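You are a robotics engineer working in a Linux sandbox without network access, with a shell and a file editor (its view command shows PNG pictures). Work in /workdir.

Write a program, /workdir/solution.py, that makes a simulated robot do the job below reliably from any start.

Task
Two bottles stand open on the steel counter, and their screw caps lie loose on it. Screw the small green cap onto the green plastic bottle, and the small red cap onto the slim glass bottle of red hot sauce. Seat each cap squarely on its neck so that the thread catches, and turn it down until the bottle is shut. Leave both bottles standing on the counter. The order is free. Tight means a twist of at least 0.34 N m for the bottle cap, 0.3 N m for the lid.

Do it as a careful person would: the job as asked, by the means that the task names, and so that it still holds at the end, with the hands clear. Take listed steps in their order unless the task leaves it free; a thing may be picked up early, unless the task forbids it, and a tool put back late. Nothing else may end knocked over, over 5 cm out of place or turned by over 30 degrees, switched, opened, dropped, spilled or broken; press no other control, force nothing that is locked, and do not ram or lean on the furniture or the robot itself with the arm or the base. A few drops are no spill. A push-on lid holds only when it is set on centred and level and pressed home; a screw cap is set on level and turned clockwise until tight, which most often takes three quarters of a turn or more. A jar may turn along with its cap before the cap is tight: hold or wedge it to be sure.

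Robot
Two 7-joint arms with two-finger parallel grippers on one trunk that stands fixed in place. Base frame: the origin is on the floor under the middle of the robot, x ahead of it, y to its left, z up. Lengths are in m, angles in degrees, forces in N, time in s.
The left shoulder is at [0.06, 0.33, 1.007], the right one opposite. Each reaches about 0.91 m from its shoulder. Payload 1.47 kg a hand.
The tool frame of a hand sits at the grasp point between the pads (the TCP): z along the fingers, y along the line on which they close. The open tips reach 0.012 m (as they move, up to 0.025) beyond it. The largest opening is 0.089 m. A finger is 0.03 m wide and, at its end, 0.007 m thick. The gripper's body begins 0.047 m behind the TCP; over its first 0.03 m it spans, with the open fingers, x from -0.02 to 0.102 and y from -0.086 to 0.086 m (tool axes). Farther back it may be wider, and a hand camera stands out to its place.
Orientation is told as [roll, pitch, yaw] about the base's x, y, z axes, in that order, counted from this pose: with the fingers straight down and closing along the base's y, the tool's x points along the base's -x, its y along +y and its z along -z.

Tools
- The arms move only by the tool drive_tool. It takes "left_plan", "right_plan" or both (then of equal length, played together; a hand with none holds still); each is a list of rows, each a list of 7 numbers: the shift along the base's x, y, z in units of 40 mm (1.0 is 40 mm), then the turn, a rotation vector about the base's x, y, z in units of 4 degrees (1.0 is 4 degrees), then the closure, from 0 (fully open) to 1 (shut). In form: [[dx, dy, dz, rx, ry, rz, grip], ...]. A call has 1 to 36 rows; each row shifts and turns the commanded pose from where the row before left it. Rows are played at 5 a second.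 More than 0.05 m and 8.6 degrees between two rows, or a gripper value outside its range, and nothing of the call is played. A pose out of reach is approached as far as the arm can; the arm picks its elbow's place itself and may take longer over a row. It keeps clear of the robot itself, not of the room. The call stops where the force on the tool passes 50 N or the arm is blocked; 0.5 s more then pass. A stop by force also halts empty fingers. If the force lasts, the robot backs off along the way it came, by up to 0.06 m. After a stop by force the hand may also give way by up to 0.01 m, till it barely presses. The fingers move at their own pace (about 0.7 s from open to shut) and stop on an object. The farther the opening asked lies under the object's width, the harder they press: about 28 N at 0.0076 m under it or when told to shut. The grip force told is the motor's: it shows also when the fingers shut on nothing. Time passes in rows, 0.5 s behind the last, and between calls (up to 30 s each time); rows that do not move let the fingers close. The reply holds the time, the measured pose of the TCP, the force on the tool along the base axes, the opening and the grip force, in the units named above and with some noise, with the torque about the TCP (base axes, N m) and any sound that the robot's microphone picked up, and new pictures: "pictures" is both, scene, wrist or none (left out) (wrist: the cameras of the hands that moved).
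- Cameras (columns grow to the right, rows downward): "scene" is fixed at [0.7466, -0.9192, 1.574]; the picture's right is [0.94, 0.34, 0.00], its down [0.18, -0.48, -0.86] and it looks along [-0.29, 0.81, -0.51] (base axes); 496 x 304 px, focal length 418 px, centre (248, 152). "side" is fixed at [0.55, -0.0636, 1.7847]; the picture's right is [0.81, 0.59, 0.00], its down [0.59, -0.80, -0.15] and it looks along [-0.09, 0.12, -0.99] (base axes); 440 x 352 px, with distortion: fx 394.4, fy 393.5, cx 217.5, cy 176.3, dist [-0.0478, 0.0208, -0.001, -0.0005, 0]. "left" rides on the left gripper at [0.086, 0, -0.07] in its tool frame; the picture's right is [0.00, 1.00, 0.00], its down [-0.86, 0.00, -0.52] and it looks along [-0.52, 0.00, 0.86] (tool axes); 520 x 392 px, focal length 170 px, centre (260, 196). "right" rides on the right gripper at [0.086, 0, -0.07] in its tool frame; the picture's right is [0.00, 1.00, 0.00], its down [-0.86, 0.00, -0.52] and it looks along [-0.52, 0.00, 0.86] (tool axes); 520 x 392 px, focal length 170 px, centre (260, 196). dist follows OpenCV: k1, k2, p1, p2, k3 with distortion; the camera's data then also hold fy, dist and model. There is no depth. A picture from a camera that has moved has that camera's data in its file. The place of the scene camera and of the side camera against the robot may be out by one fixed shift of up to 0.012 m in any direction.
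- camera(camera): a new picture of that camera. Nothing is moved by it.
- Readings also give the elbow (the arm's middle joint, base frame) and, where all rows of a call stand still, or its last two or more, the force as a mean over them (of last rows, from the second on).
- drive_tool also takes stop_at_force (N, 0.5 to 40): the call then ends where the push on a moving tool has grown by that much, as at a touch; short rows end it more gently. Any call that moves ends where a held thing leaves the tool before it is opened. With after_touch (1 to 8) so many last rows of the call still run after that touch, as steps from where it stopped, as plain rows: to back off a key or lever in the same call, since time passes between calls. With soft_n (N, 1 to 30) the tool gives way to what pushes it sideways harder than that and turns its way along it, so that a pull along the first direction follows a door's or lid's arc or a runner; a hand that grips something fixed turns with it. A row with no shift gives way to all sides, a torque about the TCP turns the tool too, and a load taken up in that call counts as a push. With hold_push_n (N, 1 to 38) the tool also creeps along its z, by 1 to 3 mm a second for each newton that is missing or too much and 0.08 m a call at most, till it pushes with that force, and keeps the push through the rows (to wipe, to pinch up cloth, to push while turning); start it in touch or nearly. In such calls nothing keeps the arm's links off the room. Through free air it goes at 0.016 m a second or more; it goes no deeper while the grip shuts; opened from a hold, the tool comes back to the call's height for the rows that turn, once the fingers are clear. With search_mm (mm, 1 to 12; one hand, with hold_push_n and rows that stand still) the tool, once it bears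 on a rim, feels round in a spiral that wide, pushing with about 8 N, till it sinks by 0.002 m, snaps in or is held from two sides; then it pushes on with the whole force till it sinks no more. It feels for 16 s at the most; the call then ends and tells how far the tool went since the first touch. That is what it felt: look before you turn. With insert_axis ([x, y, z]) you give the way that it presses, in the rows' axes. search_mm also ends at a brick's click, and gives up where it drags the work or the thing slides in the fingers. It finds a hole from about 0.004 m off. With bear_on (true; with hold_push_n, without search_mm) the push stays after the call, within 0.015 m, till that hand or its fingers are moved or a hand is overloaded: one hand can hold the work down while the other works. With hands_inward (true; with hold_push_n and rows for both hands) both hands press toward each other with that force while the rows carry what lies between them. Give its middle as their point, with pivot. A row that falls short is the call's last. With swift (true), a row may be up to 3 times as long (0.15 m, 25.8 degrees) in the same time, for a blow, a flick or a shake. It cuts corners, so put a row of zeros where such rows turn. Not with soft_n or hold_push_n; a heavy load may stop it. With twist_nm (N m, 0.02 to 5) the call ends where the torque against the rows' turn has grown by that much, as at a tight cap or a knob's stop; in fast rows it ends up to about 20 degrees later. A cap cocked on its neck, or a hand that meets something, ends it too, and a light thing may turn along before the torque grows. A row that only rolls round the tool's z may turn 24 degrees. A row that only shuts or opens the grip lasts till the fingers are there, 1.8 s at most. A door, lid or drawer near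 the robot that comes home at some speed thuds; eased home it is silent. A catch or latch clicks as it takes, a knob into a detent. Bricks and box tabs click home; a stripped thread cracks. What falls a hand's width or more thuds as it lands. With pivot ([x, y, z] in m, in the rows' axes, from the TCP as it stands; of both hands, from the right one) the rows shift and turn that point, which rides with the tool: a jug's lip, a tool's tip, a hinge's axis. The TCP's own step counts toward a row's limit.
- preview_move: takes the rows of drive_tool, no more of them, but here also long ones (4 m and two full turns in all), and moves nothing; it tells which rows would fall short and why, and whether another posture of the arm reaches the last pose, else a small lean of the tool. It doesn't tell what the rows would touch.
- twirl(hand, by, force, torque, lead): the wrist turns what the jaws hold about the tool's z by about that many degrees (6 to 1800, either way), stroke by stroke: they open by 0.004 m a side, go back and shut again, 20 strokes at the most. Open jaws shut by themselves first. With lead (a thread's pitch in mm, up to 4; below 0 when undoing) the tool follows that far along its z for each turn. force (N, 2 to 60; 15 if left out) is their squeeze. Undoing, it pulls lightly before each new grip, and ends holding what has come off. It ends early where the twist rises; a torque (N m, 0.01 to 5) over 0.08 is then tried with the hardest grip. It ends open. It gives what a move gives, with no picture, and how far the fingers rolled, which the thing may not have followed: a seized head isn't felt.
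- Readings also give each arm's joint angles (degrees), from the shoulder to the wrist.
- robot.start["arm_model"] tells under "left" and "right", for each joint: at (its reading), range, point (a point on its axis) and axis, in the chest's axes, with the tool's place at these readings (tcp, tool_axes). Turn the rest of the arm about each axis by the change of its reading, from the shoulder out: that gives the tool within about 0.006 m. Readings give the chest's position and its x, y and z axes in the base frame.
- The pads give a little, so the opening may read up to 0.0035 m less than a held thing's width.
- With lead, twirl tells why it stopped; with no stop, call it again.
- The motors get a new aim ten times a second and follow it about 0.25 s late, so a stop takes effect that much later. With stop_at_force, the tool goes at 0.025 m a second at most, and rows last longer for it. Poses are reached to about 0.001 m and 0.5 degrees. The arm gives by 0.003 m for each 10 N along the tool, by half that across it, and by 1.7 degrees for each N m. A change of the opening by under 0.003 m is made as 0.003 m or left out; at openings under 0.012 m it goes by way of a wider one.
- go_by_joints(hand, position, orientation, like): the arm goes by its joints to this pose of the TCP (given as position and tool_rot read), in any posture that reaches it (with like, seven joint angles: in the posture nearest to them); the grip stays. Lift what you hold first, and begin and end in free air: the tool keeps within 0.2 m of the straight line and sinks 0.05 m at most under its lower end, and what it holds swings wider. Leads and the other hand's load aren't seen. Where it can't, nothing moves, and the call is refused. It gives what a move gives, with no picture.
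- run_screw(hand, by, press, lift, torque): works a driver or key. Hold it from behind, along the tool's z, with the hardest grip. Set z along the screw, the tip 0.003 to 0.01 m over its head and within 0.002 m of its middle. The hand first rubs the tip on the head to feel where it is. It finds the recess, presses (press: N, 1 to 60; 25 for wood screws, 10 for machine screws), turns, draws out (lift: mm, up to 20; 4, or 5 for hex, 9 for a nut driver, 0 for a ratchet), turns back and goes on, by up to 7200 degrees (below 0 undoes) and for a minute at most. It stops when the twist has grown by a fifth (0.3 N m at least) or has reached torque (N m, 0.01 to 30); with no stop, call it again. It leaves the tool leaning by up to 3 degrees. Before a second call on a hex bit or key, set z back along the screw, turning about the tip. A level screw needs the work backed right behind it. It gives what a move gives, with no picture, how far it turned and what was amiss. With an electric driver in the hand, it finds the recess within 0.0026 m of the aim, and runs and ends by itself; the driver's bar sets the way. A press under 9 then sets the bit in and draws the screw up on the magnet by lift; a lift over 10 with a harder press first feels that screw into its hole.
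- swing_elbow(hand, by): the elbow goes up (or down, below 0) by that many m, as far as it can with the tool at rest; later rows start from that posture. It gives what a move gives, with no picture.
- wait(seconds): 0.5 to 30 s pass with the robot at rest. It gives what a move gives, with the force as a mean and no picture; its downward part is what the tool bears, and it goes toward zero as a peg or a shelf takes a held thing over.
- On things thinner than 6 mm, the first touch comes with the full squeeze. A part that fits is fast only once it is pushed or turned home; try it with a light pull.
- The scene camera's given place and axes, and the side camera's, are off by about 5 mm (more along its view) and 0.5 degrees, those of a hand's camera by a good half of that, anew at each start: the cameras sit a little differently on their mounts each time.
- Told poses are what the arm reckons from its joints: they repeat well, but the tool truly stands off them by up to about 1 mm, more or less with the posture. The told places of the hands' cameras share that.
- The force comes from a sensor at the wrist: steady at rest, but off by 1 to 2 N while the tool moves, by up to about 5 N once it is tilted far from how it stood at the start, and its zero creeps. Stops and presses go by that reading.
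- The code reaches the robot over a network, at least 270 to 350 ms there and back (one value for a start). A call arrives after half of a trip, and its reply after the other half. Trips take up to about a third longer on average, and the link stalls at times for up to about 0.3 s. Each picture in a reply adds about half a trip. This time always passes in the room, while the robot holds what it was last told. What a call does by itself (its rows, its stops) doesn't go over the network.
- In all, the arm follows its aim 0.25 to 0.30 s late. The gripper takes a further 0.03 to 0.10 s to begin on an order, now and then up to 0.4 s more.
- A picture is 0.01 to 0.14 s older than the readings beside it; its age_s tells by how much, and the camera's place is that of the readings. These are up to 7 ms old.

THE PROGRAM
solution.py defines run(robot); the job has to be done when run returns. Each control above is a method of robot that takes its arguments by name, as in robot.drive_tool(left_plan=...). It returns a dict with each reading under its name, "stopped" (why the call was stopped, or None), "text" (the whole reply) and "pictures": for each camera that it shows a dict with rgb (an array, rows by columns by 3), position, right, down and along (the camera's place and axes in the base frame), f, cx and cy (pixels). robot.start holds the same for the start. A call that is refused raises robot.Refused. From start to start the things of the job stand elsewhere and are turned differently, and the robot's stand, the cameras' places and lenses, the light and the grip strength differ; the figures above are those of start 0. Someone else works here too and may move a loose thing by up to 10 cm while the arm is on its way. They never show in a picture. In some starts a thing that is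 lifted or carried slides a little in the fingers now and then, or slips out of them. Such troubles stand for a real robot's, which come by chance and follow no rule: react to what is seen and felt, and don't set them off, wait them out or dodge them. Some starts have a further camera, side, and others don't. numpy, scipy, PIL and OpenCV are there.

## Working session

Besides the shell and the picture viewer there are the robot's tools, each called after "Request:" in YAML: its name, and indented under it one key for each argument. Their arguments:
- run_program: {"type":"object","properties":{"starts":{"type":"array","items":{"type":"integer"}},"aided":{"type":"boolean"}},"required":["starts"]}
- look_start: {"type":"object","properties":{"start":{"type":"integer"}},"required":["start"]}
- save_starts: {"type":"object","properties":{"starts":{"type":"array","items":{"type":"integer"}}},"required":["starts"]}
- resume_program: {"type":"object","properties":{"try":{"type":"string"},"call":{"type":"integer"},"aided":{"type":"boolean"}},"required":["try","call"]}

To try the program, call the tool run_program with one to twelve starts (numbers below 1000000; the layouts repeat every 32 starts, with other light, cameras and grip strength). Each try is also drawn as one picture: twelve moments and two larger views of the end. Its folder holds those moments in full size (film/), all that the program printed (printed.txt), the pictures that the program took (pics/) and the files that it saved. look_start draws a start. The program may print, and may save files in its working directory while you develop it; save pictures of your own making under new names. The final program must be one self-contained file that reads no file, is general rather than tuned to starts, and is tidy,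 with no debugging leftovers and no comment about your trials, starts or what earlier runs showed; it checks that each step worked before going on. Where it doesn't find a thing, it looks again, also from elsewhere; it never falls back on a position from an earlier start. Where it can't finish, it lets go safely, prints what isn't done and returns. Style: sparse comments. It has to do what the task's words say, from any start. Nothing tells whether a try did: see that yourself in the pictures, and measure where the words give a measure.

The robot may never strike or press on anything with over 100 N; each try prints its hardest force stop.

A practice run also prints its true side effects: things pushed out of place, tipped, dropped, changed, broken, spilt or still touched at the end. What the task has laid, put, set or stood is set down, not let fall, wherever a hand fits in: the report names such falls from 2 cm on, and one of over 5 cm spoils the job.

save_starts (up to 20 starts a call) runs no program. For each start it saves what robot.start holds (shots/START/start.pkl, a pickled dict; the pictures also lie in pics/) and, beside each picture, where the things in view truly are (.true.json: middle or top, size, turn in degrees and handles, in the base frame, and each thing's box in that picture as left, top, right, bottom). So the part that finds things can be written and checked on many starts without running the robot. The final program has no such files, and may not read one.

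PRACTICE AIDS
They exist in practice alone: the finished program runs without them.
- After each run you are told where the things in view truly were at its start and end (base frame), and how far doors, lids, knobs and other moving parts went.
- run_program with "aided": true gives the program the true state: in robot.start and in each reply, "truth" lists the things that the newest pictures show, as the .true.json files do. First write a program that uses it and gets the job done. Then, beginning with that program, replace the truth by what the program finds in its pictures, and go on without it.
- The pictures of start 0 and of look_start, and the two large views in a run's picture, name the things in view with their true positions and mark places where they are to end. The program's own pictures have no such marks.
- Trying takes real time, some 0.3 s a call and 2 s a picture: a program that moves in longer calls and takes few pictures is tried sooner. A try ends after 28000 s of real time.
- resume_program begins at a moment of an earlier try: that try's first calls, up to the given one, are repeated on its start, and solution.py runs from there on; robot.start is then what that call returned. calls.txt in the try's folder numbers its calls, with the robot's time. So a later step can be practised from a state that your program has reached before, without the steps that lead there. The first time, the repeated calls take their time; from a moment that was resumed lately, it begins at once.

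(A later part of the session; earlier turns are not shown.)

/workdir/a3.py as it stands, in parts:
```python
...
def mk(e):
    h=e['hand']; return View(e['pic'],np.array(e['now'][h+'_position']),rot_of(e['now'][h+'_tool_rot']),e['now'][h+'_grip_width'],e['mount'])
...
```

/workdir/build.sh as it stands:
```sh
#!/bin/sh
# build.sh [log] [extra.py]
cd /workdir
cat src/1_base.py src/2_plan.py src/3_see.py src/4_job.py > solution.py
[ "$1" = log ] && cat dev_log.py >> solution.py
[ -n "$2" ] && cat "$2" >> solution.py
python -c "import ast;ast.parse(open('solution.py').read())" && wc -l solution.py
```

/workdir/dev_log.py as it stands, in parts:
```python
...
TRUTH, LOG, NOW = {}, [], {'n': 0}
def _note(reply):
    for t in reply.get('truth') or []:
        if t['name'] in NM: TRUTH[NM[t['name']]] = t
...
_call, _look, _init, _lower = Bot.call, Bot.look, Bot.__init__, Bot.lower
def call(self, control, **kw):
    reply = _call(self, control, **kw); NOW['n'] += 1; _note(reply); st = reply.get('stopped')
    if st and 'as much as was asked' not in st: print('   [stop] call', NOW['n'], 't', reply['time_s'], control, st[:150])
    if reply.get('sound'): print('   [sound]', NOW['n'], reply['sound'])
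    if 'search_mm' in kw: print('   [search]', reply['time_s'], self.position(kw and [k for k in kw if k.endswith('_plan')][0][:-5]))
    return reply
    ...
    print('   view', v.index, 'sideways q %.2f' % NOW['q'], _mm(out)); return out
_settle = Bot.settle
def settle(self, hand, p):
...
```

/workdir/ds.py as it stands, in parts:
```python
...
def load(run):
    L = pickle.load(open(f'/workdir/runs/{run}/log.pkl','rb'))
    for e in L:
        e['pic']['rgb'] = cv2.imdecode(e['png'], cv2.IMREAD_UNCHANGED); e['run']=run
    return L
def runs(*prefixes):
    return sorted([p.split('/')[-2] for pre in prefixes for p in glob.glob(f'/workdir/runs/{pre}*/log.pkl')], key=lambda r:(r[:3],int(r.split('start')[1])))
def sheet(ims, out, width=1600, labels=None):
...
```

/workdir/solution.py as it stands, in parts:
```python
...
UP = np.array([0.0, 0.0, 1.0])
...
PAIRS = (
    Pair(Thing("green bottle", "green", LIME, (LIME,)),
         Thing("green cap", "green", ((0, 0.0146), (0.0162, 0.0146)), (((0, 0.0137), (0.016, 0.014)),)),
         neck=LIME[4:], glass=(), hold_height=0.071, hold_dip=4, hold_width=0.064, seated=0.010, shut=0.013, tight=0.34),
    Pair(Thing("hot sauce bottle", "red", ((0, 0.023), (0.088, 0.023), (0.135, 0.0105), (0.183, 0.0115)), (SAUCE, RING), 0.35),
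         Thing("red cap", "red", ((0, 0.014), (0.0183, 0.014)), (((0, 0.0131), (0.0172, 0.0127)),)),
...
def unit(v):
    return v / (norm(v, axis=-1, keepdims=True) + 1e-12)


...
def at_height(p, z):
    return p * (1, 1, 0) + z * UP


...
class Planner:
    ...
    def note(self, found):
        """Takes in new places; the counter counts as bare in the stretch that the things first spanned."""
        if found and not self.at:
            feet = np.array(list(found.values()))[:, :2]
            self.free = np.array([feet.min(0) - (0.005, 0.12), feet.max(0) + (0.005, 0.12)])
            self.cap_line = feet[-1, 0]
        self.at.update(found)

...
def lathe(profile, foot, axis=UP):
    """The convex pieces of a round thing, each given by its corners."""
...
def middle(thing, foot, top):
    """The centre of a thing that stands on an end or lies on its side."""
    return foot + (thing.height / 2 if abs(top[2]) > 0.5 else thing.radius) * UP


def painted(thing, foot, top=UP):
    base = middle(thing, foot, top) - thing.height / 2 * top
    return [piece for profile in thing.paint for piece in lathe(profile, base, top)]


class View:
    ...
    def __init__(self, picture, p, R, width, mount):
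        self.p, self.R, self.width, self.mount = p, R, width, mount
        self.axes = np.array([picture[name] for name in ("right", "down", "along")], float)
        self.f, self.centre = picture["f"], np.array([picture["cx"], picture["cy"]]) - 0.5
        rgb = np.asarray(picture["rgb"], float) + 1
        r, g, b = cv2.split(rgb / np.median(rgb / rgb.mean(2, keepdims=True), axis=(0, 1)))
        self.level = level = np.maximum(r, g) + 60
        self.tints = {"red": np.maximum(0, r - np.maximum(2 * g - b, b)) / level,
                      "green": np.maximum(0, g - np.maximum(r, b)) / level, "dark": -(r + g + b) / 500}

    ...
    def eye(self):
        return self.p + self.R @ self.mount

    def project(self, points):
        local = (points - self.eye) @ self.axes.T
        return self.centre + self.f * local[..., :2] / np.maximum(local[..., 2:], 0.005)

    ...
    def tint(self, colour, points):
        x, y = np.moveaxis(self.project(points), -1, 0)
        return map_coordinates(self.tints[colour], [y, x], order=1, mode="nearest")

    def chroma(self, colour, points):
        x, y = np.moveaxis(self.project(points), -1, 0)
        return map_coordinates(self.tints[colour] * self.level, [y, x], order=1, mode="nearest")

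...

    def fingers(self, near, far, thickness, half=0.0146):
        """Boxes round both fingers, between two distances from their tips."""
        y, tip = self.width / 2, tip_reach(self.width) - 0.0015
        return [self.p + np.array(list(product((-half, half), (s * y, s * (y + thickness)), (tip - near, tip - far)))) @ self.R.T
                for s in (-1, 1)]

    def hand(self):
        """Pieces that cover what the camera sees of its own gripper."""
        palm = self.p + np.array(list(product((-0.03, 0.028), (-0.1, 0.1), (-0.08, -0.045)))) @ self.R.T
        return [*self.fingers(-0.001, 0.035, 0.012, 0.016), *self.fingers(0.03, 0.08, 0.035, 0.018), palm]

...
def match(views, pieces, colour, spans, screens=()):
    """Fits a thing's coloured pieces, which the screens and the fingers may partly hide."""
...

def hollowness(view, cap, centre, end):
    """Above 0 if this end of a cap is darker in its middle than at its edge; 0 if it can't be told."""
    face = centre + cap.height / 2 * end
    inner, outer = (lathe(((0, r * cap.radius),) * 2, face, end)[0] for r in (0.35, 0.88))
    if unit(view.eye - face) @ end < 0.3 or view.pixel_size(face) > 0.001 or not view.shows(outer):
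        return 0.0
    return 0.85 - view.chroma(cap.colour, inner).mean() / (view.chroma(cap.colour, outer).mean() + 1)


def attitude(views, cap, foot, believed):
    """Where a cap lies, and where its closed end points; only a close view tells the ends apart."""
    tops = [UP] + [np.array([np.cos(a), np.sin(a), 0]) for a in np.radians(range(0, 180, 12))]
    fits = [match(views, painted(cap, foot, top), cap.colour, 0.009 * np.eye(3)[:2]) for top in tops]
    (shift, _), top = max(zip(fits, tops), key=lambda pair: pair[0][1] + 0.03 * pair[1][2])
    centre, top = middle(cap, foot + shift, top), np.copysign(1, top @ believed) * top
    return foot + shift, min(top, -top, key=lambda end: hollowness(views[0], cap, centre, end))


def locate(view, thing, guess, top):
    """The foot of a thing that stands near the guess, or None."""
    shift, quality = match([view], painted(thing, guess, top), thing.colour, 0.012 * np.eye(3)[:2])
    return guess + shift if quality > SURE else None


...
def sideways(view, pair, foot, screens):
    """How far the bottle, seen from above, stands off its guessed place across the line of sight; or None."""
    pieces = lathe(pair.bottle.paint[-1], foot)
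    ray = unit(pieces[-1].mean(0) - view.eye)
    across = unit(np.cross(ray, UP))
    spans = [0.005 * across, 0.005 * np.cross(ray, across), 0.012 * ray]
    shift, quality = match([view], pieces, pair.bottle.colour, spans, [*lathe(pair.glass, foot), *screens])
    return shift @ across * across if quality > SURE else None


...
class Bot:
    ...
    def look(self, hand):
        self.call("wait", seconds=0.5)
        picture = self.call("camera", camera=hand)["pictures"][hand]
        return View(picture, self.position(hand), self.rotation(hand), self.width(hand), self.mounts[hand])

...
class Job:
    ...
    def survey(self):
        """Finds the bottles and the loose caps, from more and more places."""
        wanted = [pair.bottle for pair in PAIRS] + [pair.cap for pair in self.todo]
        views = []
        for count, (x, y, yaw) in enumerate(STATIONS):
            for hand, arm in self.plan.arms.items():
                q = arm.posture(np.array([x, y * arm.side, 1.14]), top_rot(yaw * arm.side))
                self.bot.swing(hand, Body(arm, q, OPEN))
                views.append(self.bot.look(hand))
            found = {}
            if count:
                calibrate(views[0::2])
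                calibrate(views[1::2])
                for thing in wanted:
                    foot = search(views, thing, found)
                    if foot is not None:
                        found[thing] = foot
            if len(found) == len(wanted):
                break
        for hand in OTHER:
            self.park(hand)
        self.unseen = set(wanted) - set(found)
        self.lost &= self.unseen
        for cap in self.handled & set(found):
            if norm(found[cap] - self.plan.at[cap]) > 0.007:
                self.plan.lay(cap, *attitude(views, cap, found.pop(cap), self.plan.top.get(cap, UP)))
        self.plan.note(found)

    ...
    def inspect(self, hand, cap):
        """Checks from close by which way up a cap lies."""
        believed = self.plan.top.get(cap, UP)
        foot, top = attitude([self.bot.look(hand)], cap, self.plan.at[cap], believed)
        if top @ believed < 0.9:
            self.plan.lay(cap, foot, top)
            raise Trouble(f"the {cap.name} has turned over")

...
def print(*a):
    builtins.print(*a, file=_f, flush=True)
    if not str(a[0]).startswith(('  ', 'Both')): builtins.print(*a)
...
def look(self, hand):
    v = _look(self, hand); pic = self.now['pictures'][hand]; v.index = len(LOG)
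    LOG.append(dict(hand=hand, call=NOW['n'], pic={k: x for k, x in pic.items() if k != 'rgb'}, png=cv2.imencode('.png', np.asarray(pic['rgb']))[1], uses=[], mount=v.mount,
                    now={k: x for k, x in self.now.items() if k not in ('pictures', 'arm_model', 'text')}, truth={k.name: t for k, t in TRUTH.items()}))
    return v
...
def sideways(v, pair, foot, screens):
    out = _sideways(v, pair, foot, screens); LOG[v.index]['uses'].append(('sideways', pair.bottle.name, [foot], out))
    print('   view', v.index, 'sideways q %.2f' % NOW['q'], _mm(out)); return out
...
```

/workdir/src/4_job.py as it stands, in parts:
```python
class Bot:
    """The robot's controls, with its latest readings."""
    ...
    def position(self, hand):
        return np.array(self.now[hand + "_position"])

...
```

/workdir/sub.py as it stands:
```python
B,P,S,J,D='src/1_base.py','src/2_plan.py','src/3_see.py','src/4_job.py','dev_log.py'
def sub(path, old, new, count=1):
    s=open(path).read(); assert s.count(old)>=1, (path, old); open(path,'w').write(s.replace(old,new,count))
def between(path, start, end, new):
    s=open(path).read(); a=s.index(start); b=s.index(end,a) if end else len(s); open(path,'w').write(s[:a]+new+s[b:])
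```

```bash
cd /workdir; export OMP_NUM_THREADS=1; ./build.sh; cat > a6.py <<'EOF'
import ds, time, sys
from solution import *
from a3 import mk
ims=[];lab=[]
for run in ds.runs(*sys.argv[1:]):
    L=ds.load(run); seen=set()
    for i,e in enumerate(L):
        for u in e['uses']:
            if u[0]=='locate' and 'cap' in u[1] or not e['uses']:
                pass
        v=mk(e); h=v.p[2]-0.8235
        if not 0.02<h<0.06 or v.R[2,2]>-0.99: continue
        for cap in (p.cap for p in PAIRS):
            t=e['truth'].get(cap.name)
            if not t or norm(np.array(t['centre'])[:2]-v.p[:2])>0.03: continue
            key=(cap.name,tuple(np.round(t['centre'],2)),t['tilt'],round(e['now'][e['hand']+'_tool_rot'][2]/10))
            if key in seen: continue
            seen.add(key)
            foot=at_height(np.array(t['centre']),0.8)
            tops = [UP] + [np.array([np.cos(a), np.sin(a), 0]) for a in np.radians(range(0, 180, 12))]
            q=[match([v], painted(cap, foot, top), cap.colour, 0.009 * np.eye(3)[:2])[1] for top in tops]
            f,top=attitude([v],cap,foot,UP); c=middle(cap,f,top)
            print(run,i,cap.name[:3],t['tilt'],'h %.3f'%h,(top@v.R).round(2),'q up %.2f side %.2f'%(q[0],max(q[1:])),'hollow %.2f %.2f'%(hollowness(v,cap,c,top),hollowness(v,cap,c,-top)))
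            x,y=v.project(c).astype(int); ims.append(cv2.resize(e['pic']['rgb'][y-30:y+30,x-30:x+30],None,fx=3,fy=3,interpolation=cv2.INTER_CUBIC)); lab.append(f'{run[-2:]} {i} t{t["tilt"]}')
ds.sheet(ims,'v/a.png',1450,lab)
EOF
python a6.py 027
```

```text
1177 solution.py
027_start25 5 gre 0 h 0.030 [ 0.01  0.   -1.  ] q up 0.64 side 0.46 hollow -0.33 0.00
027_start25 11 gre 90 h 0.030 [ 0.98  0.21 -0.  ] q up 0.58 side 0.72 hollow -0.05 0.00
027_start25 17 red 0 h 0.030 [-0.  0. -1.] q up 0.71 side 0.60 hollow -1.07 0.00
027_start25 23 red 90 h 0.030 [ 0.98  0.2  -0.  ] q up 0.64 side 0.74 hollow -0.32 0.00
027_start25 35 red 0 h 0.030 [-0.01  0.   -1.  ] q up 0.75 side 0.70 hollow -0.37 0.00
027_start26 5 gre 0 h 0.029 [-0. -0. -1.] q up 0.75 side 0.62 hollow -0.22 0.00
027_start26 11 gre 0 h 0.029 [-0. -0. -1.] q up 0.76 side 0.62 hollow -0.32 0.00
027_start26 17 red 0 h 0.030 [ 0.  0. -1.] q up 0.74 side 0.71 hollow -0.41 0.00
027_start26 23 gre 90 h 0.029 [ 1. -0.  0.] q up 0.62 side 0.75 hollow -0.35 0.00
027_start26 30 red 90 h 0.029 [1. 0. 0.] q up 0.57 side 0.76 hollow -0.44 0.00
027_start26 42 gre 0 h 0.029 [ 0. -0. -1.] q up 0.63 side 0.53 hollow -0.33 0.00
027_start26 55 gre 180 h 0.030 [0. 0. 1.] q up 0.67 side 0.59 hollow 0.00 0.41
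027_start26 66 red 0 h 0.029 [ 0.    0.01 -1.  ] q up 0.73 side 0.68 hollow -0.35 0.00
027_start26 80 red 0 h 0.029 [ 0. -0. -1.] q up 0.72 side 0.69 hollow -0.37 0.00
027_start26 108 red 180 h 0.030 [0.   0.01 1.  ] q up 0.66 side 0.63 hollow 0.00 0.15
027_start26 114 red 180 h 0.030 [ 0. -0.  1.] q up 0.64 side 0.60 hollow 0.00 0.11
027_start28 5 gre 0 h 0.030 [-0. -0. -1.] q up 0.73 side 0.62 hollow -0.36 0.00
027_start28 11 gre 90 h 0.030 [ 0.98 -0.21 -0.  ] q up 0.56 side 0.65 hollow -0.17 0.00
027_start28 17 red 0 h 0.029 [-0. -0. -1.] q up 0.74 side 0.64 hollow -0.90 0.00
027_start28 23 red 90 h 0.029 [ 0.31 -0.95  0.  ] q up 0.43 side 0.68 hollow 0.00 0.00
027_start28 29 red 90 h 0.030 [1. 0. 0.] q up 0.62 side 0.74 hollow -0.52 0.00
027_start28 36 red 180 h 0.030 [0. 0. 1.] q up 0.65 side 0.62 hollow 0.00 0.29
027_start28 42 red 180 h 0.029 [ 0. -0.  1.] q up 0.65 side 0.57 hollow 0.00 0.07
027_start28 58 red 0 h 0.030 [ 0.  0. -1.] q up 0.70 side 0.68 hollow -0.58 0.00
027_start28 69 gre 180 h 0.029 [-0.01 -0.    1.  ] q up 0.66 side 0.57 hollow 0.00 0.41
027_start28 75 gre 180 h 0.029 [-0.01 -0.    1.  ] q up 0.71 side 0.59 hollow 0.00 0.19
027_start28 87 red 0 h 0.029 [-0.01  0.01 -1.  ] q up 0.70 side 0.63 hollow -0.41 0.00
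```

View /workdir/v/a.png

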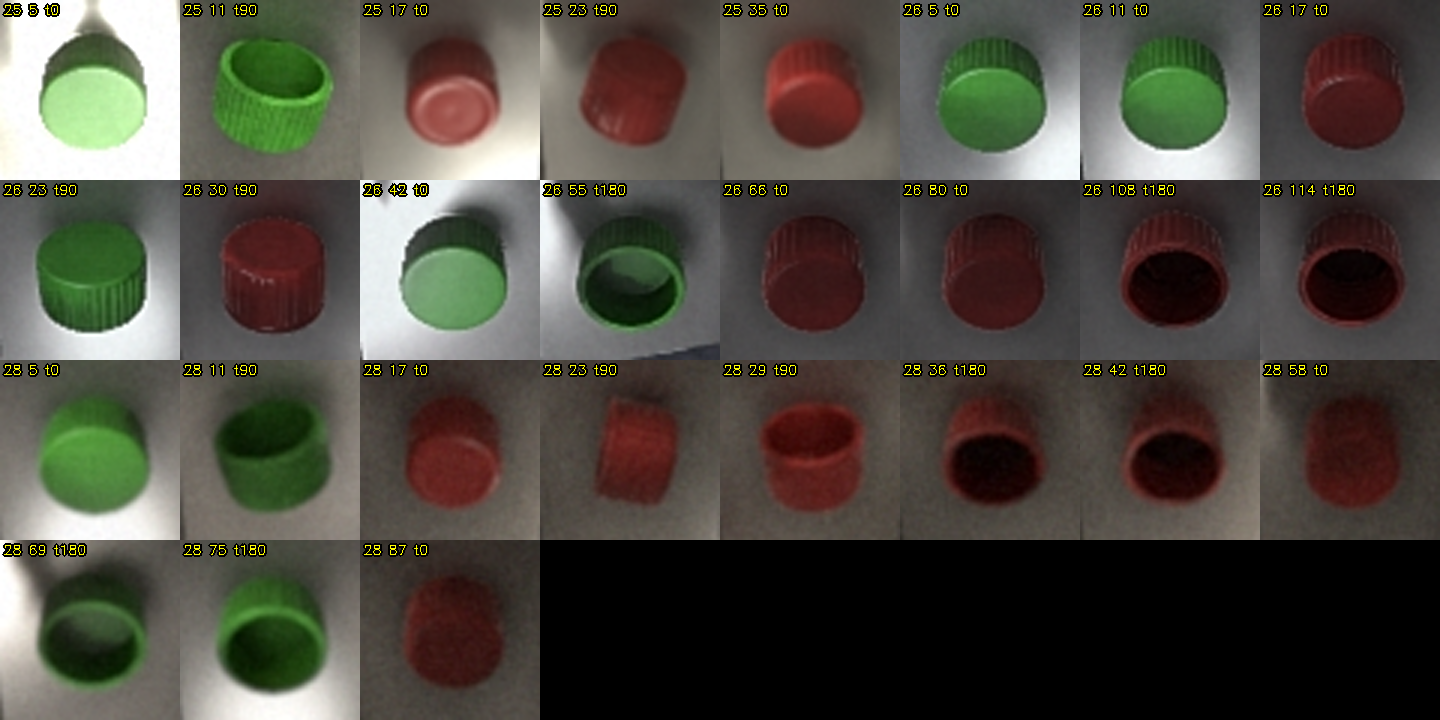

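```bash
cd /workdir; export OMP_NUM_THREADS=1; cat > a8.py <<'EOF'
import ds, time, sys, pickle
from solution import *
from a3 import mk
OPENS={('027_start25',11),('027_start28',11),('027_start28',29),('026_start3',18)}
rows=[]
for run in ds.runs('019','020','025','026','027'):
    L=ds.load(run); seen=set()
    for i,e in enumerate(L):
        v=mk(e); h=v.p[2]-0.8235
        if not 0.02<h<0.06 or v.R[2,2]>-0.99: continue
        for cap in (p.cap for p in PAIRS):
            t=e['truth'].get(cap.name)
            if not t or norm(np.array(t['centre'])[:2]-v.p[:2])>0.03: continue
            key=(cap.name,tuple(np.round(t['centre'],2)),t['tilt'],round(e['now'][e['hand']+'_tool_rot'][2]/10))
            if key in seen: continue
            seen.add(key)
            foot=at_height(np.array(t['centre']),0.8)
            f,top=attitude([v],cap,foot,UP); c=middle(cap,f,top)
            end=top*np.sign(top@(v.eye-c))
            if unit(v.eye-c)@end<0.3: continue
            face=c+cap.height/2*end
            def lum(r): return -v.tint('dark',lathe(((0,r*cap.radius),)*2,face,end)[0])
            inner=np.concatenate([lum(r) for r in (0.2,0.4,0.55)]); outer=lum(0.88)
            isopen=t['tilt']>150 or (run,i) in OPENS
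            rows.append((isopen,run,i,cap.name[:3],t['tilt'],inner.mean()/outer.mean(),np.percentile(inner,25)/np.median(outer),np.percentile(inner,25)/np.percentile(outer,25), np.percentile(inner,10)/np.percentile(outer,25)))
for r in sorted(rows,key=lambda r:(r[0],r[6])): print(*r[:5],'%.2f %.2f %.2f %.2f'%r[5:])
EOF
python a8.py
```

```text
False 027_start25 35 red 0 0.70 0.60 0.68 0.66
False 027_start28 58 red 0 0.75 0.63 0.96 0.88
False 020_start9 10 red 0 0.69 0.65 0.88 0.86
False 019_start0 27 red 0 0.72 0.66 0.76 0.74
False 020_start5 22 red 0 0.74 0.67 0.77 0.75
False 027_start28 87 red 0 0.71 0.67 0.83 0.80
False 027_start26 80 red 0 0.73 0.68 0.92 0.90
False 020_start7 11 red 0 0.72 0.69 0.84 0.81
False 027_start26 66 red 0 0.74 0.70 0.90 0.89
False 020_start7 54 red 0 0.76 0.70 0.98 0.95
False 027_start26 17 red 0 0.76 0.71 0.84 0.82
False 020_start2 24 red 0 0.74 0.74 0.90 0.88
False 020_start6 10 red 0 0.81 0.75 1.08 1.00
False 020_start10 11 red 0 0.76 0.75 0.96 0.92
False 020_start12 22 red 0 0.78 0.76 0.92 0.90
False 020_start1 32 red 0 0.74 0.80 0.91 0.89
False 020_start3 10 red 0 0.87 0.80 1.19 1.17
False 027_start28 17 red 0 0.84 0.82 1.01 1.00
False 027_start25 23 red 90 0.87 0.84 0.94 0.92
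False 025_start1 10 gre 0 0.97 0.86 1.14 0.98
False 020_start11 11 red 0 0.86 0.86 0.97 0.96
False 020_start8 25 red 0 0.85 0.88 1.02 0.94
False 026_start3 5 gre 0 0.95 0.88 1.06 1.00
False 020_start4 10 red 0 0.88 0.88 1.23 1.19
False 020_start12 10 gre 0 0.91 0.89 0.97 0.92
False 020_start7 69 gre 0 1.00 0.91 1.10 1.01
False 025_start1 22 red 0 0.92 0.91 1.01 1.00
False 027_start26 30 red 90 0.91 0.92 1.03 1.00
False 020_start1 10 gre 0 1.00 0.93 1.15 1.04
False 020_start8 10 gre 0 0.93 0.93 1.03 0.98
False 027_start26 5 gre 0 0.95 0.94 1.02 0.98
False 020_start3 29 gre 0 1.01 0.94 1.05 0.98
False 020_start4 32 gre 0 0.97 0.94 1.04 0.94
False 020_start10 41 gre 0 1.00 0.95 1.13 1.07
False 020_start9 22 gre 0 1.00 0.95 1.06 1.04
False 027_start25 5 gre 0 1.00 0.95 1.07 1.06
False 020_start6 26 gre 0 1.01 0.96 1.09 1.00
False 027_start28 5 gre 0 0.98 0.96 1.02 0.98
False 020_start11 38 gre 0 1.00 0.96 1.04 1.03
False 026_start3 7 red 0 0.95 0.96 1.20 1.18
False 019_start0 10 gre 0 1.02 0.97 1.15 1.11
False 027_start26 23 gre 90 1.00 0.97 1.00 0.96
False 027_start25 17 red 0 0.90 0.97 1.34 1.28
False 027_start26 42 gre 0 1.03 1.00 1.18 1.15
False 027_start26 11 gre 0 1.03 1.00 1.09 1.03
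False 020_start2 10 gre 0 1.04 1.01 1.16 1.13
False 020_start5 10 gre 0 1.05 1.04 1.09 1.06
True 026_start3 29 red 180 0.22 0.14 0.42 0.31
True 027_start28 42 red 180 0.23 0.14 0.34 0.28
True 027_start26 114 red 180 0.23 0.16 0.83 0.57
True 027_start28 36 red 180 0.22 0.16 0.28 0.24
True 020_start5 35 red 180 0.27 0.20 0.40 0.32
True 020_start5 104 red 170 0.26 0.20 0.34 0.28
True 020_start5 72 red 180 0.25 0.20 0.39 0.35
True 020_start5 268 red 180 0.26 0.20 0.39 0.35
True 020_start5 226 red 180 0.25 0.20 0.52 0.43
True 027_start26 108 red 180 0.25 0.21 0.57 0.48
True 020_start5 314 red 180 0.25 0.21 0.37 0.31
True 027_start26 55 gre 180 0.38 0.21 0.25 0.22
True 027_start28 69 gre 180 0.39 0.22 0.24 0.21
True 020_start5 196 red 180 0.27 0.22 0.44 0.39
True 027_start28 75 gre 180 0.36 0.25 0.31 0.25
True 026_start3 37 gre 180 0.35 0.30 0.34 0.28
True 026_start3 15 gre 180 0.37 0.33 0.37 0.28
True 026_start3 27 gre 180 0.39 0.35 0.40 0.31
True 026_start3 18 red 90 0.41 0.40 0.56 0.50
True 027_start28 11 gre 90 0.53 0.48 0.53 0.46
True 027_start25 11 gre 90 0.62 0.59 0.69 0.62
True 027_start28 29 red 90 0.76 0.63 0.85 0.76
```

```bash
cd /workdir; export OMP_NUM_THREADS=1; python - <<'EOF'
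s=open('a8.py').read()
a=s.index("            def lum(r)")
s=s[:a]+'''            rows.append((t['tilt']>150 or (run,i) in OPENS,run,i,cap.name,t['tilt'],{k:x for k,x in e.items() if k!='png'},face,end))
pickle.dump(rows,open('/tmp/ends.pkl','wb'))
'''
open('a8.py','w').write(s)
EOF
python a8.py; cat > a9.py <<'EOF'
import pickle
from solution import *
from a3 import mk
rows=pickle.load(open('/tmp/ends.pkl','rb')); out=[]
for isopen,run,i,name,tilt,e,face,end in rows:
    v=mk(e); cap=[p.cap for p in PAIRS if p.cap.name==name][0]
    ring=lathe(((0,cap.radius),)*2,0*face,end)[0][:36]; near=ring@(v.eye-face)>0.2*cap.radius*norm(np.cross(v.eye-face,end))
    lum=lambda r,m=slice(None): -v.tint('dark',face+r*ring[m])
    f=[lum(0.4,near).mean()/lum(0.88,near).mean(), lum(0.5,near).mean()/max(lum(r,near).mean() for r in (0.8,0.9,1.0)), np.median(lum(0.5))/np.median(lum(0.85)),
       min(lum(r,near).mean() for r in (0,0.3,0.6))/lum(0.88,near).mean(),min(lum(r,near).mean() for r in (0,0.3,0.6))/lum(0.82,near).mean()]
    out.append((isopen,f,name[:3],tilt,run,i))
for k in range(5):
    c=sorted((o[1][k],o[2],o[3]) for o in out if not o[0]); p=sorted((o[1][k],o[2],o[3]) for o in out if o[0])
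    print(k,'closed',[(round(a,2),b,t) for a,b,t in c[:5]],'\n   open',[(round(a,2),b,t) for a,b,t in p[-6:]])
EOF
python a9.py | sed 's/np.float64//g'
```

```text
0 closed [((0.76), 'red', 0), ((0.78), 'red', 0), ((0.79), 'red', 0), ((0.79), 'red', 0), ((0.8), 'red', 0)] 
   open [((0.51), 'gre', 90), ((0.52), 'red', 180), ((0.54), 'gre', 90), ((0.69), 'gre', 180), ((0.69), 'gre', 180), ((0.89), 'red', 90)]
1 closed [((0.74), 'red', 0), ((0.77), 'red', 0), ((0.78), 'red', 0), ((0.78), 'red', 0), ((0.79), 'red', 0)] 
   open [((0.36), 'gre', 180), ((0.37), 'gre', 180), ((0.45), 'gre', 90), ((0.58), 'red', 90), ((0.7), 'gre', 180), ((0.71), 'gre', 180)]
2 closed [((0.75), 'red', 0), ((0.77), 'red', 0), ((0.77), 'red', 0), ((0.77), 'red', 0), ((0.78), 'red', 0)] 
   open [((0.51), 'gre', 180), ((0.53), 'gre', 180), ((0.56), 'red', 90), ((0.59), 'gre', 90), ((0.66), 'red', 90), ((0.7), 'gre', 90)]
3 closed [((0.7), 'red', 0), ((0.71), 'red', 0), ((0.74), 'red', 0), ((0.75), 'red', 0), ((0.77), 'red', 0)] 
   open [((0.46), 'gre', 90), ((0.46), 'gre', 180), ((0.46), 'gre', 90), ((0.48), 'red', 180), ((0.57), 'red', 180), ((0.81), 'red', 90)]
4 closed [((0.67), 'red', 0), ((0.69), 'red', 0), ((0.72), 'red', 0), ((0.75), 'red', 0), ((0.76), 'red', 0)] 
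   open [((0.75), 'red', 180), ((0.75), 'red', 180), ((0.8), 'gre', 90), ((0.81), 'red', 180), ((0.84), 'red', 180), ((0.95), 'red', 90)]
```

```bash
cd /workdir; grep -h "stop\]\|sound" runs/027_*/dev.txt | cut -c1-160; cat > /tmp/e.py <<'EOF'
import sys; sys.path.insert(0,'/workdir')
from sub import *
between(S,'def hollowness(','def locate(','''def hollowness(view, cap, centre, end):
    """Above 0 if this end of a cap is dark in its middle beside its edge; 0 if it is turned away."""
    face = centre + cap.height / 2 * end
    if unit(view.eye - face) @ end < 0.3:
        return 0.0
    *inner, edge = (view.tint("dark", lathe(((0, r * cap.radius),) * 2, face, end)[0]).mean() for r in (0.2, 0.4, 0.55, 0.88))
    return 0.75 - 0.2 * end[2] - np.mean(inner) / edge


def attitude(view, cap, foot, believed):
    """Where a cap that is seen from close by lies, and where its closed end points."""
    tops = [UP] + [np.array([np.cos(a), np.sin(a), 0]) for a in np.radians(range(0, 180, 12))]
    fits = [match([view], painted(cap, foot, top), cap.colour, 0.009 * np.eye(3)[:2]) for top in tops]
    (shift, _), top = max(zip(fits, tops), key=lambda pair: pair[0][1] + 0.03 * pair[1][2])
    centre, top = middle(cap, foot + shift, top), np.copysign(1, top @ believed) * top
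    return foot + shift, min(top, -top, key=partial(hollowness, view, cap, centre))


''')
between(S,'    def chroma(','    def fingers(','')
sub(S,'self.level = level =','level =')
sub(S,'''    spans = [0.005 * across''','''    screens = [screen for screen in screens if screen[:, 2].max() > pieces[0][0, 2]]
    spans = [0.005 * across''')
between(J,'        for cap in self.handled & set(found):','        self.plan.note(found)','')
sub(J,'attitude([self.bot.look(hand)], cap','attitude(self.bot.look(hand), cap')
EOF
python /tmp/e.py; ./build.sh; cat > /tmp/c.py <<'EOF'
import ds
from solution import *
from a3 import mk
for run in ds.runs('027'):
    L=ds.load(run)
    for i,e in enumerate(L):
        for u in e['uses']:
            if u[0]=='locate_rim': hv=mk(e)
            if u[0]=='locate_cap': edge=u[3]
            if u[0]=='sideways':
                pair=[p for p in PAIRS if p.bottle.name==u[1]][0]; v=mk(e); foot=u[2][0]
                s=sideways(v,pair,foot,[*hv.hand(),*lathe(pair.cap.profile,edge)])
                print(run,i,None if s is None else (1000*s@v.R).round(2), (1000*(np.array(e['truth'][u[1]]['centre'])-foot)@v.R)[1].round(1), [round(x[:,2].max(),3) for x in hv.hand()])
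EOF
cp /tmp/c.py a10.py; OMP_NUM_THREADS=1 python a10.py
```

```text
1168 solution.py
027_start25 38 [-0.01 -0.16 -0.  ] 0.1 [np.float64(0.906), np.float64(0.906), np.float64(0.911), np.float64(0.91), np.float64(0.922)]
027_start25 52 [0.01 0.43 0.  ] 0.3 [np.float64(0.906), np.float64(0.906), np.float64(0.91), np.float64(0.91), np.float64(0.921)]
027_start25 66 [-0.01 -0.16  0.  ] -0.6 [np.float64(0.906), np.float64(0.906), np.float64(0.91), np.float64(0.91), np.float64(0.922)]
027_start25 80 [0.01 0.15 0.  ] 0.2 [np.float64(0.906), np.float64(0.906), np.float64(0.91), np.float64(0.91), np.float64(0.922)]
027_start25 94 [-0.   -0.06  0.  ] -0.4 [np.float64(0.905), np.float64(0.905), np.float64(0.91), np.float64(0.91), np.float64(0.921)]
027_start25 108 [ 0.    0.09 -0.  ] -0.3 [np.float64(0.906), np.float64(0.906), np.float64(0.91), np.float64(0.91), np.float64(0.922)]
027_start25 122 [-0.   -0.09 -0.  ] -0.4 [np.float64(0.906), np.float64(0.906), np.float64(0.911), np.float64(0.91), np.float64(0.922)]
027_start25 136 [-0.02 -0.35  0.  ] -0.6 [np.float64(0.905), np.float64(0.905), np.float64(0.91), np.float64(0.91), np.float64(0.921)]
027_start26 69 [0.01 1.07 0.01] 1.2 [np.float64(0.906), np.float64(0.906), np.float64(0.911), np.float64(0.911), np.float64(0.922)]
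027_start26 83 [0.03 0.98 0.  ] 0.9 [np.float64(0.906), np.float64(0.906), np.float64(0.91), np.float64(0.911), np.float64(0.922)]
027_start28 90 [-0.03  0.61  0.  ] 1.1 [np.float64(0.906), np.float64(0.906), np.float64(0.91), np.float64(0.91), np.float64(0.922)]
```

```bash
cd /workdir; python - <<'EOF'
from sub import *
sub(D,"""    reply = _call(self, control, **kw); NOW['n'] += 1;""","""    try: reply = _call(self, control, **kw)
    except Trouble as t:
        NOW['n'] += 1; _note(self.now); print('   [stop] call', NOW['n'], 't', self.now['time_s'], control, t, self.position('left'), self.position('right')); raise
    NOW['n'] += 1;""")
sub(D,"_settle = Bot.settle","""_attitude = attitude
def attitude(v, cap, foot, believed):
    out = _attitude(v, cap, foot, believed); LOG[v.index]['uses'].append(('attitude', cap.name, [foot, believed], out))
    print('   view', v.index, 'attitude', cap.name, believed, '->', out[1], 'true tilt', TRUTH.get(cap, {}).get('tilt')); return out
_settle = Bot.settle""")
EOF
./build.sh log
```

```text
1248 solution.py
```

Request:
run_program:
  starts: [25,27,28,29,30,31,32,33,34,35,36,37]
  aided: true

```text
start 25: the program ran to its end; ended at 365 s after 174 calls; force stops 0; side effects: none; picture: runs/028_start25/film.png
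truly, at the start (base frame, m): lime juice bottle middle [0.627, 0.026, 0.871], turned -32.0 degrees; hot sauce bottle middle [0.614, 0.181, 0.891], turned -158.0 degrees; lid middle [0.53, 0.23, 0.809], turned 180.0 degrees; bottle cap middle [0.53, -0.23, 0.808], turned 180.0 degrees
truly, at the end (base frame, m): lime juice bottle middle [0.628, 0.026, 0.871], turned -37.0 degrees; hot sauce bottle middle [0.614, 0.18, 0.891], turned -155.0 degrees
truly, parts that move: left counter drawer slides from 0 (shut) to 380 (open) mm: 0 at the start, 0 to 0 on the way, 0 at the end

start 27: the program ran to its end; ended at 455 s after 240 calls; force stops 0; side effects: none; picture: runs/028_start27/film.png
truly, at the start (base frame, m): lime juice bottle middle [0.587, -0.303, 0.871], turned -128.0 degrees; hot sauce bottle middle [0.59, -0.029, 0.891], turned 157.0 degrees; lid middle [0.53, 0.23, 0.809], turned 180.0 degrees; bottle cap middle [0.53, -0.23, 0.808], turned 180.0 degrees
truly, at the end (base frame, m): lime juice bottle middle [0.589, -0.304, 0.871], turned -129.0 degrees; hot sauce bottle middle [0.593, -0.028, 0.891], turned 150.0 degrees
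truly, parts that move: right counter drawer slides from 0 (shut) to 380 (open) mm: 0 at the start, 0 to 0 on the way, 0 at the end; left counter drawer slides from 0 (shut) to 380 (open) mm: 0 at the start, 0 to 0 on the way, 0 at the end; left press dial turns from 0 (shut) to 240 (open) degrees: 0 at the start, 0 to 0 on the way, 0 at the end

start 28: the program ran to its end; ended at 353 s after 165 calls; force stops 0; side effects: none; picture: runs/028_start28/film.png
truly, at the start (base frame, m): lime juice bottle middle [0.506, -0.092, 0.871], turned 132.0 degrees; hot sauce bottle middle [0.584, 0.148, 0.891], turned 32.0 degrees; lid middle [0.53, 0.23, 0.809], turned 180.0 degrees; bottle cap middle [0.53, -0.23, 0.808], turned 180.0 degrees
truly, at the end (base frame, m): lime juice bottle middle [0.506, -0.093, 0.871], turned 133.0 degrees; hot sauce bottle middle [0.585, 0.149, 0.891], turned 33.0 degrees
truly, parts that move: right counter drawer slides from 0 (shut) to 380 (open) mm: 0 at the start, 0 to 0 on the way, 0 at the end; left counter drawer slides from 0 (shut) to 380 (open) mm: 0 at the start, 0 to 0 on the way, 0 at the end

start 29: the program ran to its end; ended at 365 s after 182 calls; force stops 0; side effects: none; picture: runs/028_start29/film.png
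truly, at the start (base frame, m): lime juice bottle middle [0.581, 0.046, 0.871], turned 171.0 degrees; hot sauce bottle middle [0.477, 0.09, 0.891], turned 175.0 degrees; lid middle [0.53, 0.18, 0.809], turned 180.0 degrees; bottle cap middle [0.53, -0.28, 0.808], turned 180.0 degrees
truly, at the end (base frame, m): lime juice bottle middle [0.58, 0.044, 0.871], turned 178.0 degrees; hot sauce bottle middle [0.475, 0.091, 0.891], turned 161.0 degrees
truly, parts that move: left counter drawer slides from 0 (shut) to 380 (open) mm: 0 at the start, 0 to 0 on the way, 0 at the end; right counter drawer slides from 0 (shut) to 380 (open) mm: 0 at the start, 0 to 0 on the way, 0 at the end

start 30: the program ran to its end; ended at 323 s after 153 calls; force stops 0; side effects: none; picture: runs/028_start30/film.png
truly, at the start (base frame, m): lime juice bottle middle [0.54, -0.307, 0.871], turned -3.0 degrees; hot sauce bottle middle [0.495, -0.064, 0.891], turned -12.0 degrees; bottle cap middle [0.53, -0.23, 0.808], turned 180.0 degrees; lid middle [0.53, 0.23, 0.809], turned 180.0 degrees
truly, at the end (base frame, m): lime juice bottle middle [0.541, -0.308, 0.871], turned -4.0 degrees; hot sauce bottle middle [0.494, -0.064, 0.891], turned -15.0 degrees; bottle cap middle [0.541, -0.308, 0.938], turned 171.0 degrees
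truly, parts that move: right counter drawer slides from 0 (shut) to 380 (open) mm: 0 at the start, 0 to 0 on the way, 0 at the end; left counter drawer slides from 0 (shut) to 380 (open) mm: 0 at the start, 0 to 0 on the way, 0 at the end; left press dial turns from 0 (shut) to 240 (open) degrees: 0 at the start, 0 to 0 on the way, 0 at the end

start 31: the program ran to its end; ended at 457 s after 223 calls; force stops 0; side effects: none; picture: runs/028_start31/film.png
truly, at the start (base frame, m): lime juice bottle middle [0.565, 0.077, 0.871], turned -108.0 degrees; hot sauce bottle middle [0.454, 0.165, 0.891], turned 131.0 degrees; lid middle [0.48, 0.28, 0.809], turned -180.0 degrees; bottle cap middle [0.48, -0.18, 0.808], turned -180.0 degrees
truly, at the end (base frame, m): lime juice bottle middle [0.544, 0.081, 0.871], turned -120.0 degrees; hot sauce bottle middle [0.452, 0.166, 0.891], turned 122.0 degrees; steel platter middle [0.518, -0.775, 0.825], turned -180.0 degrees
truly, parts that move: tomato ketchup bottle flip lid turns from 0 (shut) to 150 (open) degrees: -0 at the start, -0 to -0 on the way, -0 at the end; right counter drawer slides from 0 (shut) to 380 (open) mm: 0 at the start, 0 to 0 on the way, 0 at the end; left counter drawer slides from 0 (shut) to 380 (open) mm: 0 at the start, 0 to 0 on the way, 0 at the end
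Looking again: the red cap is not seen between the fingers.

start 32: the program ran to its end; ended at 330 s after 158 calls; force stops 0; side effects: none; picture: runs/028_start32/film.png
truly, at the start (base frame, m): lime juice bottle middle [0.559, -0.075, 0.871], turned -28.0 degrees; hot sauce bottle middle [0.599, 0.156, 0.891], turned -52.0 degrees; bottle cap middle [0.53, -0.23, 0.808], turned 180.0 degrees; lid middle [0.53, 0.23, 0.809], turned 180.0 degrees
truly, at the end (base frame, m): lime juice bottle middle [0.559, -0.076, 0.871], turned -30.0 degrees; hot sauce bottle middle [0.599, 0.156, 0.891], turned -64.0 degrees
truly, parts that move: right counter drawer slides from 0 (shut) to 380 (open) mm: 0 at the start, 0 to 0 on the way, 0 at the end; left counter drawer slides from 0 (shut) to 380 (open) mm: 0 at the start, 0 to 0 on the way, 0 at the end

start 33: the program ran to its end; ended at 329 s after 154 calls; force stops 0; side effects: none; picture: runs/028_start33/film.png
truly, at the start (base frame, m): lime juice bottle middle [0.559, 0.019, 0.871], turned -168.0 degrees; hot sauce bottle middle [0.477, 0.135, 0.891], turned -16.0 degrees; lid middle [0.53, 0.23, 0.809], turned 180.0 degrees; bottle cap middle [0.53, -0.23, 0.808], turned 180.0 degrees
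truly, at the end (base frame, m): lime juice bottle middle [0.557, 0.018, 0.871], turned -161.0 degrees; hot sauce bottle middle [0.477, 0.111, 0.891], turned -15.0 degrees
truly, parts that move: right counter drawer slides from 0 (shut) to 380 (open) mm: 0 at the start, 0 to 0 on the way, 0 at the end; left counter drawer slides from 0 (shut) to 380 (open) mm: 0 at the start, 0 to 0 on the way, 0 at the end

start 34: the program ran to its end; ended at 323 s after 158 calls; force stops 0; side effects: none; picture: runs/028_start34/film.png
truly, at the start (base frame, m): lime juice bottle middle [0.5, -0.106, 0.871], turned -91.0 degrees; hot sauce bottle middle [0.472, 0.166, 0.891], turned -151.0 degrees; lid middle [0.53, 0.23, 0.809], turned -180.0 degrees; bottle cap middle [0.53, -0.23, 0.808], turned -180.0 degrees
truly, at the end (base frame, m): lime juice bottle middle [0.5, -0.106, 0.871], turned -90.0 degrees; hot sauce bottle middle [0.473, 0.167, 0.891], turned -163.0 degrees
truly, parts that move: right counter drawer slides from 0 (shut) to 380 (open) mm: 0 at the start, 0 to 0 on the way, 0 at the end; left counter drawer slides from 0 (shut) to 380 (open) mm: 0 at the start, 0 to 0 on the way, 0 at the end

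start 35: the program ran to its end; ended at 326 s after 146 calls; force stops 0; side effects: none; picture: runs/028_start35/film.png
truly, at the start (base frame, m): lime juice bottle middle [0.561, -0.007, 0.871], turned 9.0 degrees; hot sauce bottle middle [0.401, -0.089, 0.891], turned 86.0 degrees; lid middle [0.48, 0.23, 0.809], turned 180.0 degrees; bottle cap middle [0.48, -0.23, 0.808], turned 180.0 degrees
truly, at the end (base frame, m): lime juice bottle middle [0.561, -0.006, 0.871], turned 11.0 degrees; hot sauce bottle middle [0.402, -0.087, 0.891], turned 80.0 degrees
truly, parts that move: tomato ketchup bottle flip lid turns from 0 (shut) to 150 (open) degrees: -0 at the start, -0 to -0 on the way, -0 at the end; right counter drawer slides from 0 (shut) to 380 (open) mm: 0 at the start, 0 to 0 on the way, 0 at the end; left counter drawer slides from 0 (shut) to 380 (open) mm: 0 at the start, 0 to 0 on the way, 0 at the end

start 36: the program ran to its end; ended at 527 s after 243 calls; force stops 0; side effects: none; picture: runs/028_start36/film.png
truly, at the start (base frame, m): lime juice bottle middle [0.589, 0.179, 0.871], turned -142.0 degrees; hot sauce bottle middle [0.481, 0.035, 0.891], turned 34.0 degrees; bottle cap middle [0.53, -0.18, 0.808], turned 180.0 degrees; lid middle [0.53, 0.28, 0.809], turned 180.0 degrees
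truly, at the end (base frame, m): lime juice bottle middle [0.59, 0.181, 0.871], turned -152.0 degrees; hot sauce bottle middle [0.48, 0.009, 0.891], turned 31.0 degrees
truly, parts that move: right counter drawer slides from 0 (shut) to 380 (open) mm: 0 at the start, 0 to 0 on the way, 0 at the end; left counter drawer slides from 0 (shut) to 380 (open) mm: 0 at the start, 0 to 0 on the way, 0 at the end
Looking again: the hot sauce bottle is no longer where it was.
Looking again: the hot sauce bottle is no longer where it was.

start 37: the program ran to its end; ended at 335 s after 158 calls; force stops 0; side effects: none; picture: runs/028_start37/film.png
truly, at the start (base frame, m): lime juice bottle middle [0.533, -0.08, 0.871], turned -39.0 degrees; hot sauce bottle middle [0.631, 0.152, 0.891], turned 164.0 degrees; lid middle [0.53, 0.23, 0.809], turned 180.0 degrees; bottle cap middle [0.53, -0.23, 0.808], turned 180.0 degrees
truly, at the end (base frame, m): lime juice bottle middle [0.532, -0.08, 0.871], turned -39.0 degrees; hot sauce bottle middle [0.632, 0.153, 0.891], turned 175.0 degrees
truly, parts that move: right counter drawer slides from 0 (shut) to 380 (open) mm: 0 at the start, 0 to 0 on the way, 0 at the end; left counter drawer slides from 0 (shut) to 380 (open) mm: 0 at the start, 0 to 0 on the way, 0 at the end
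```

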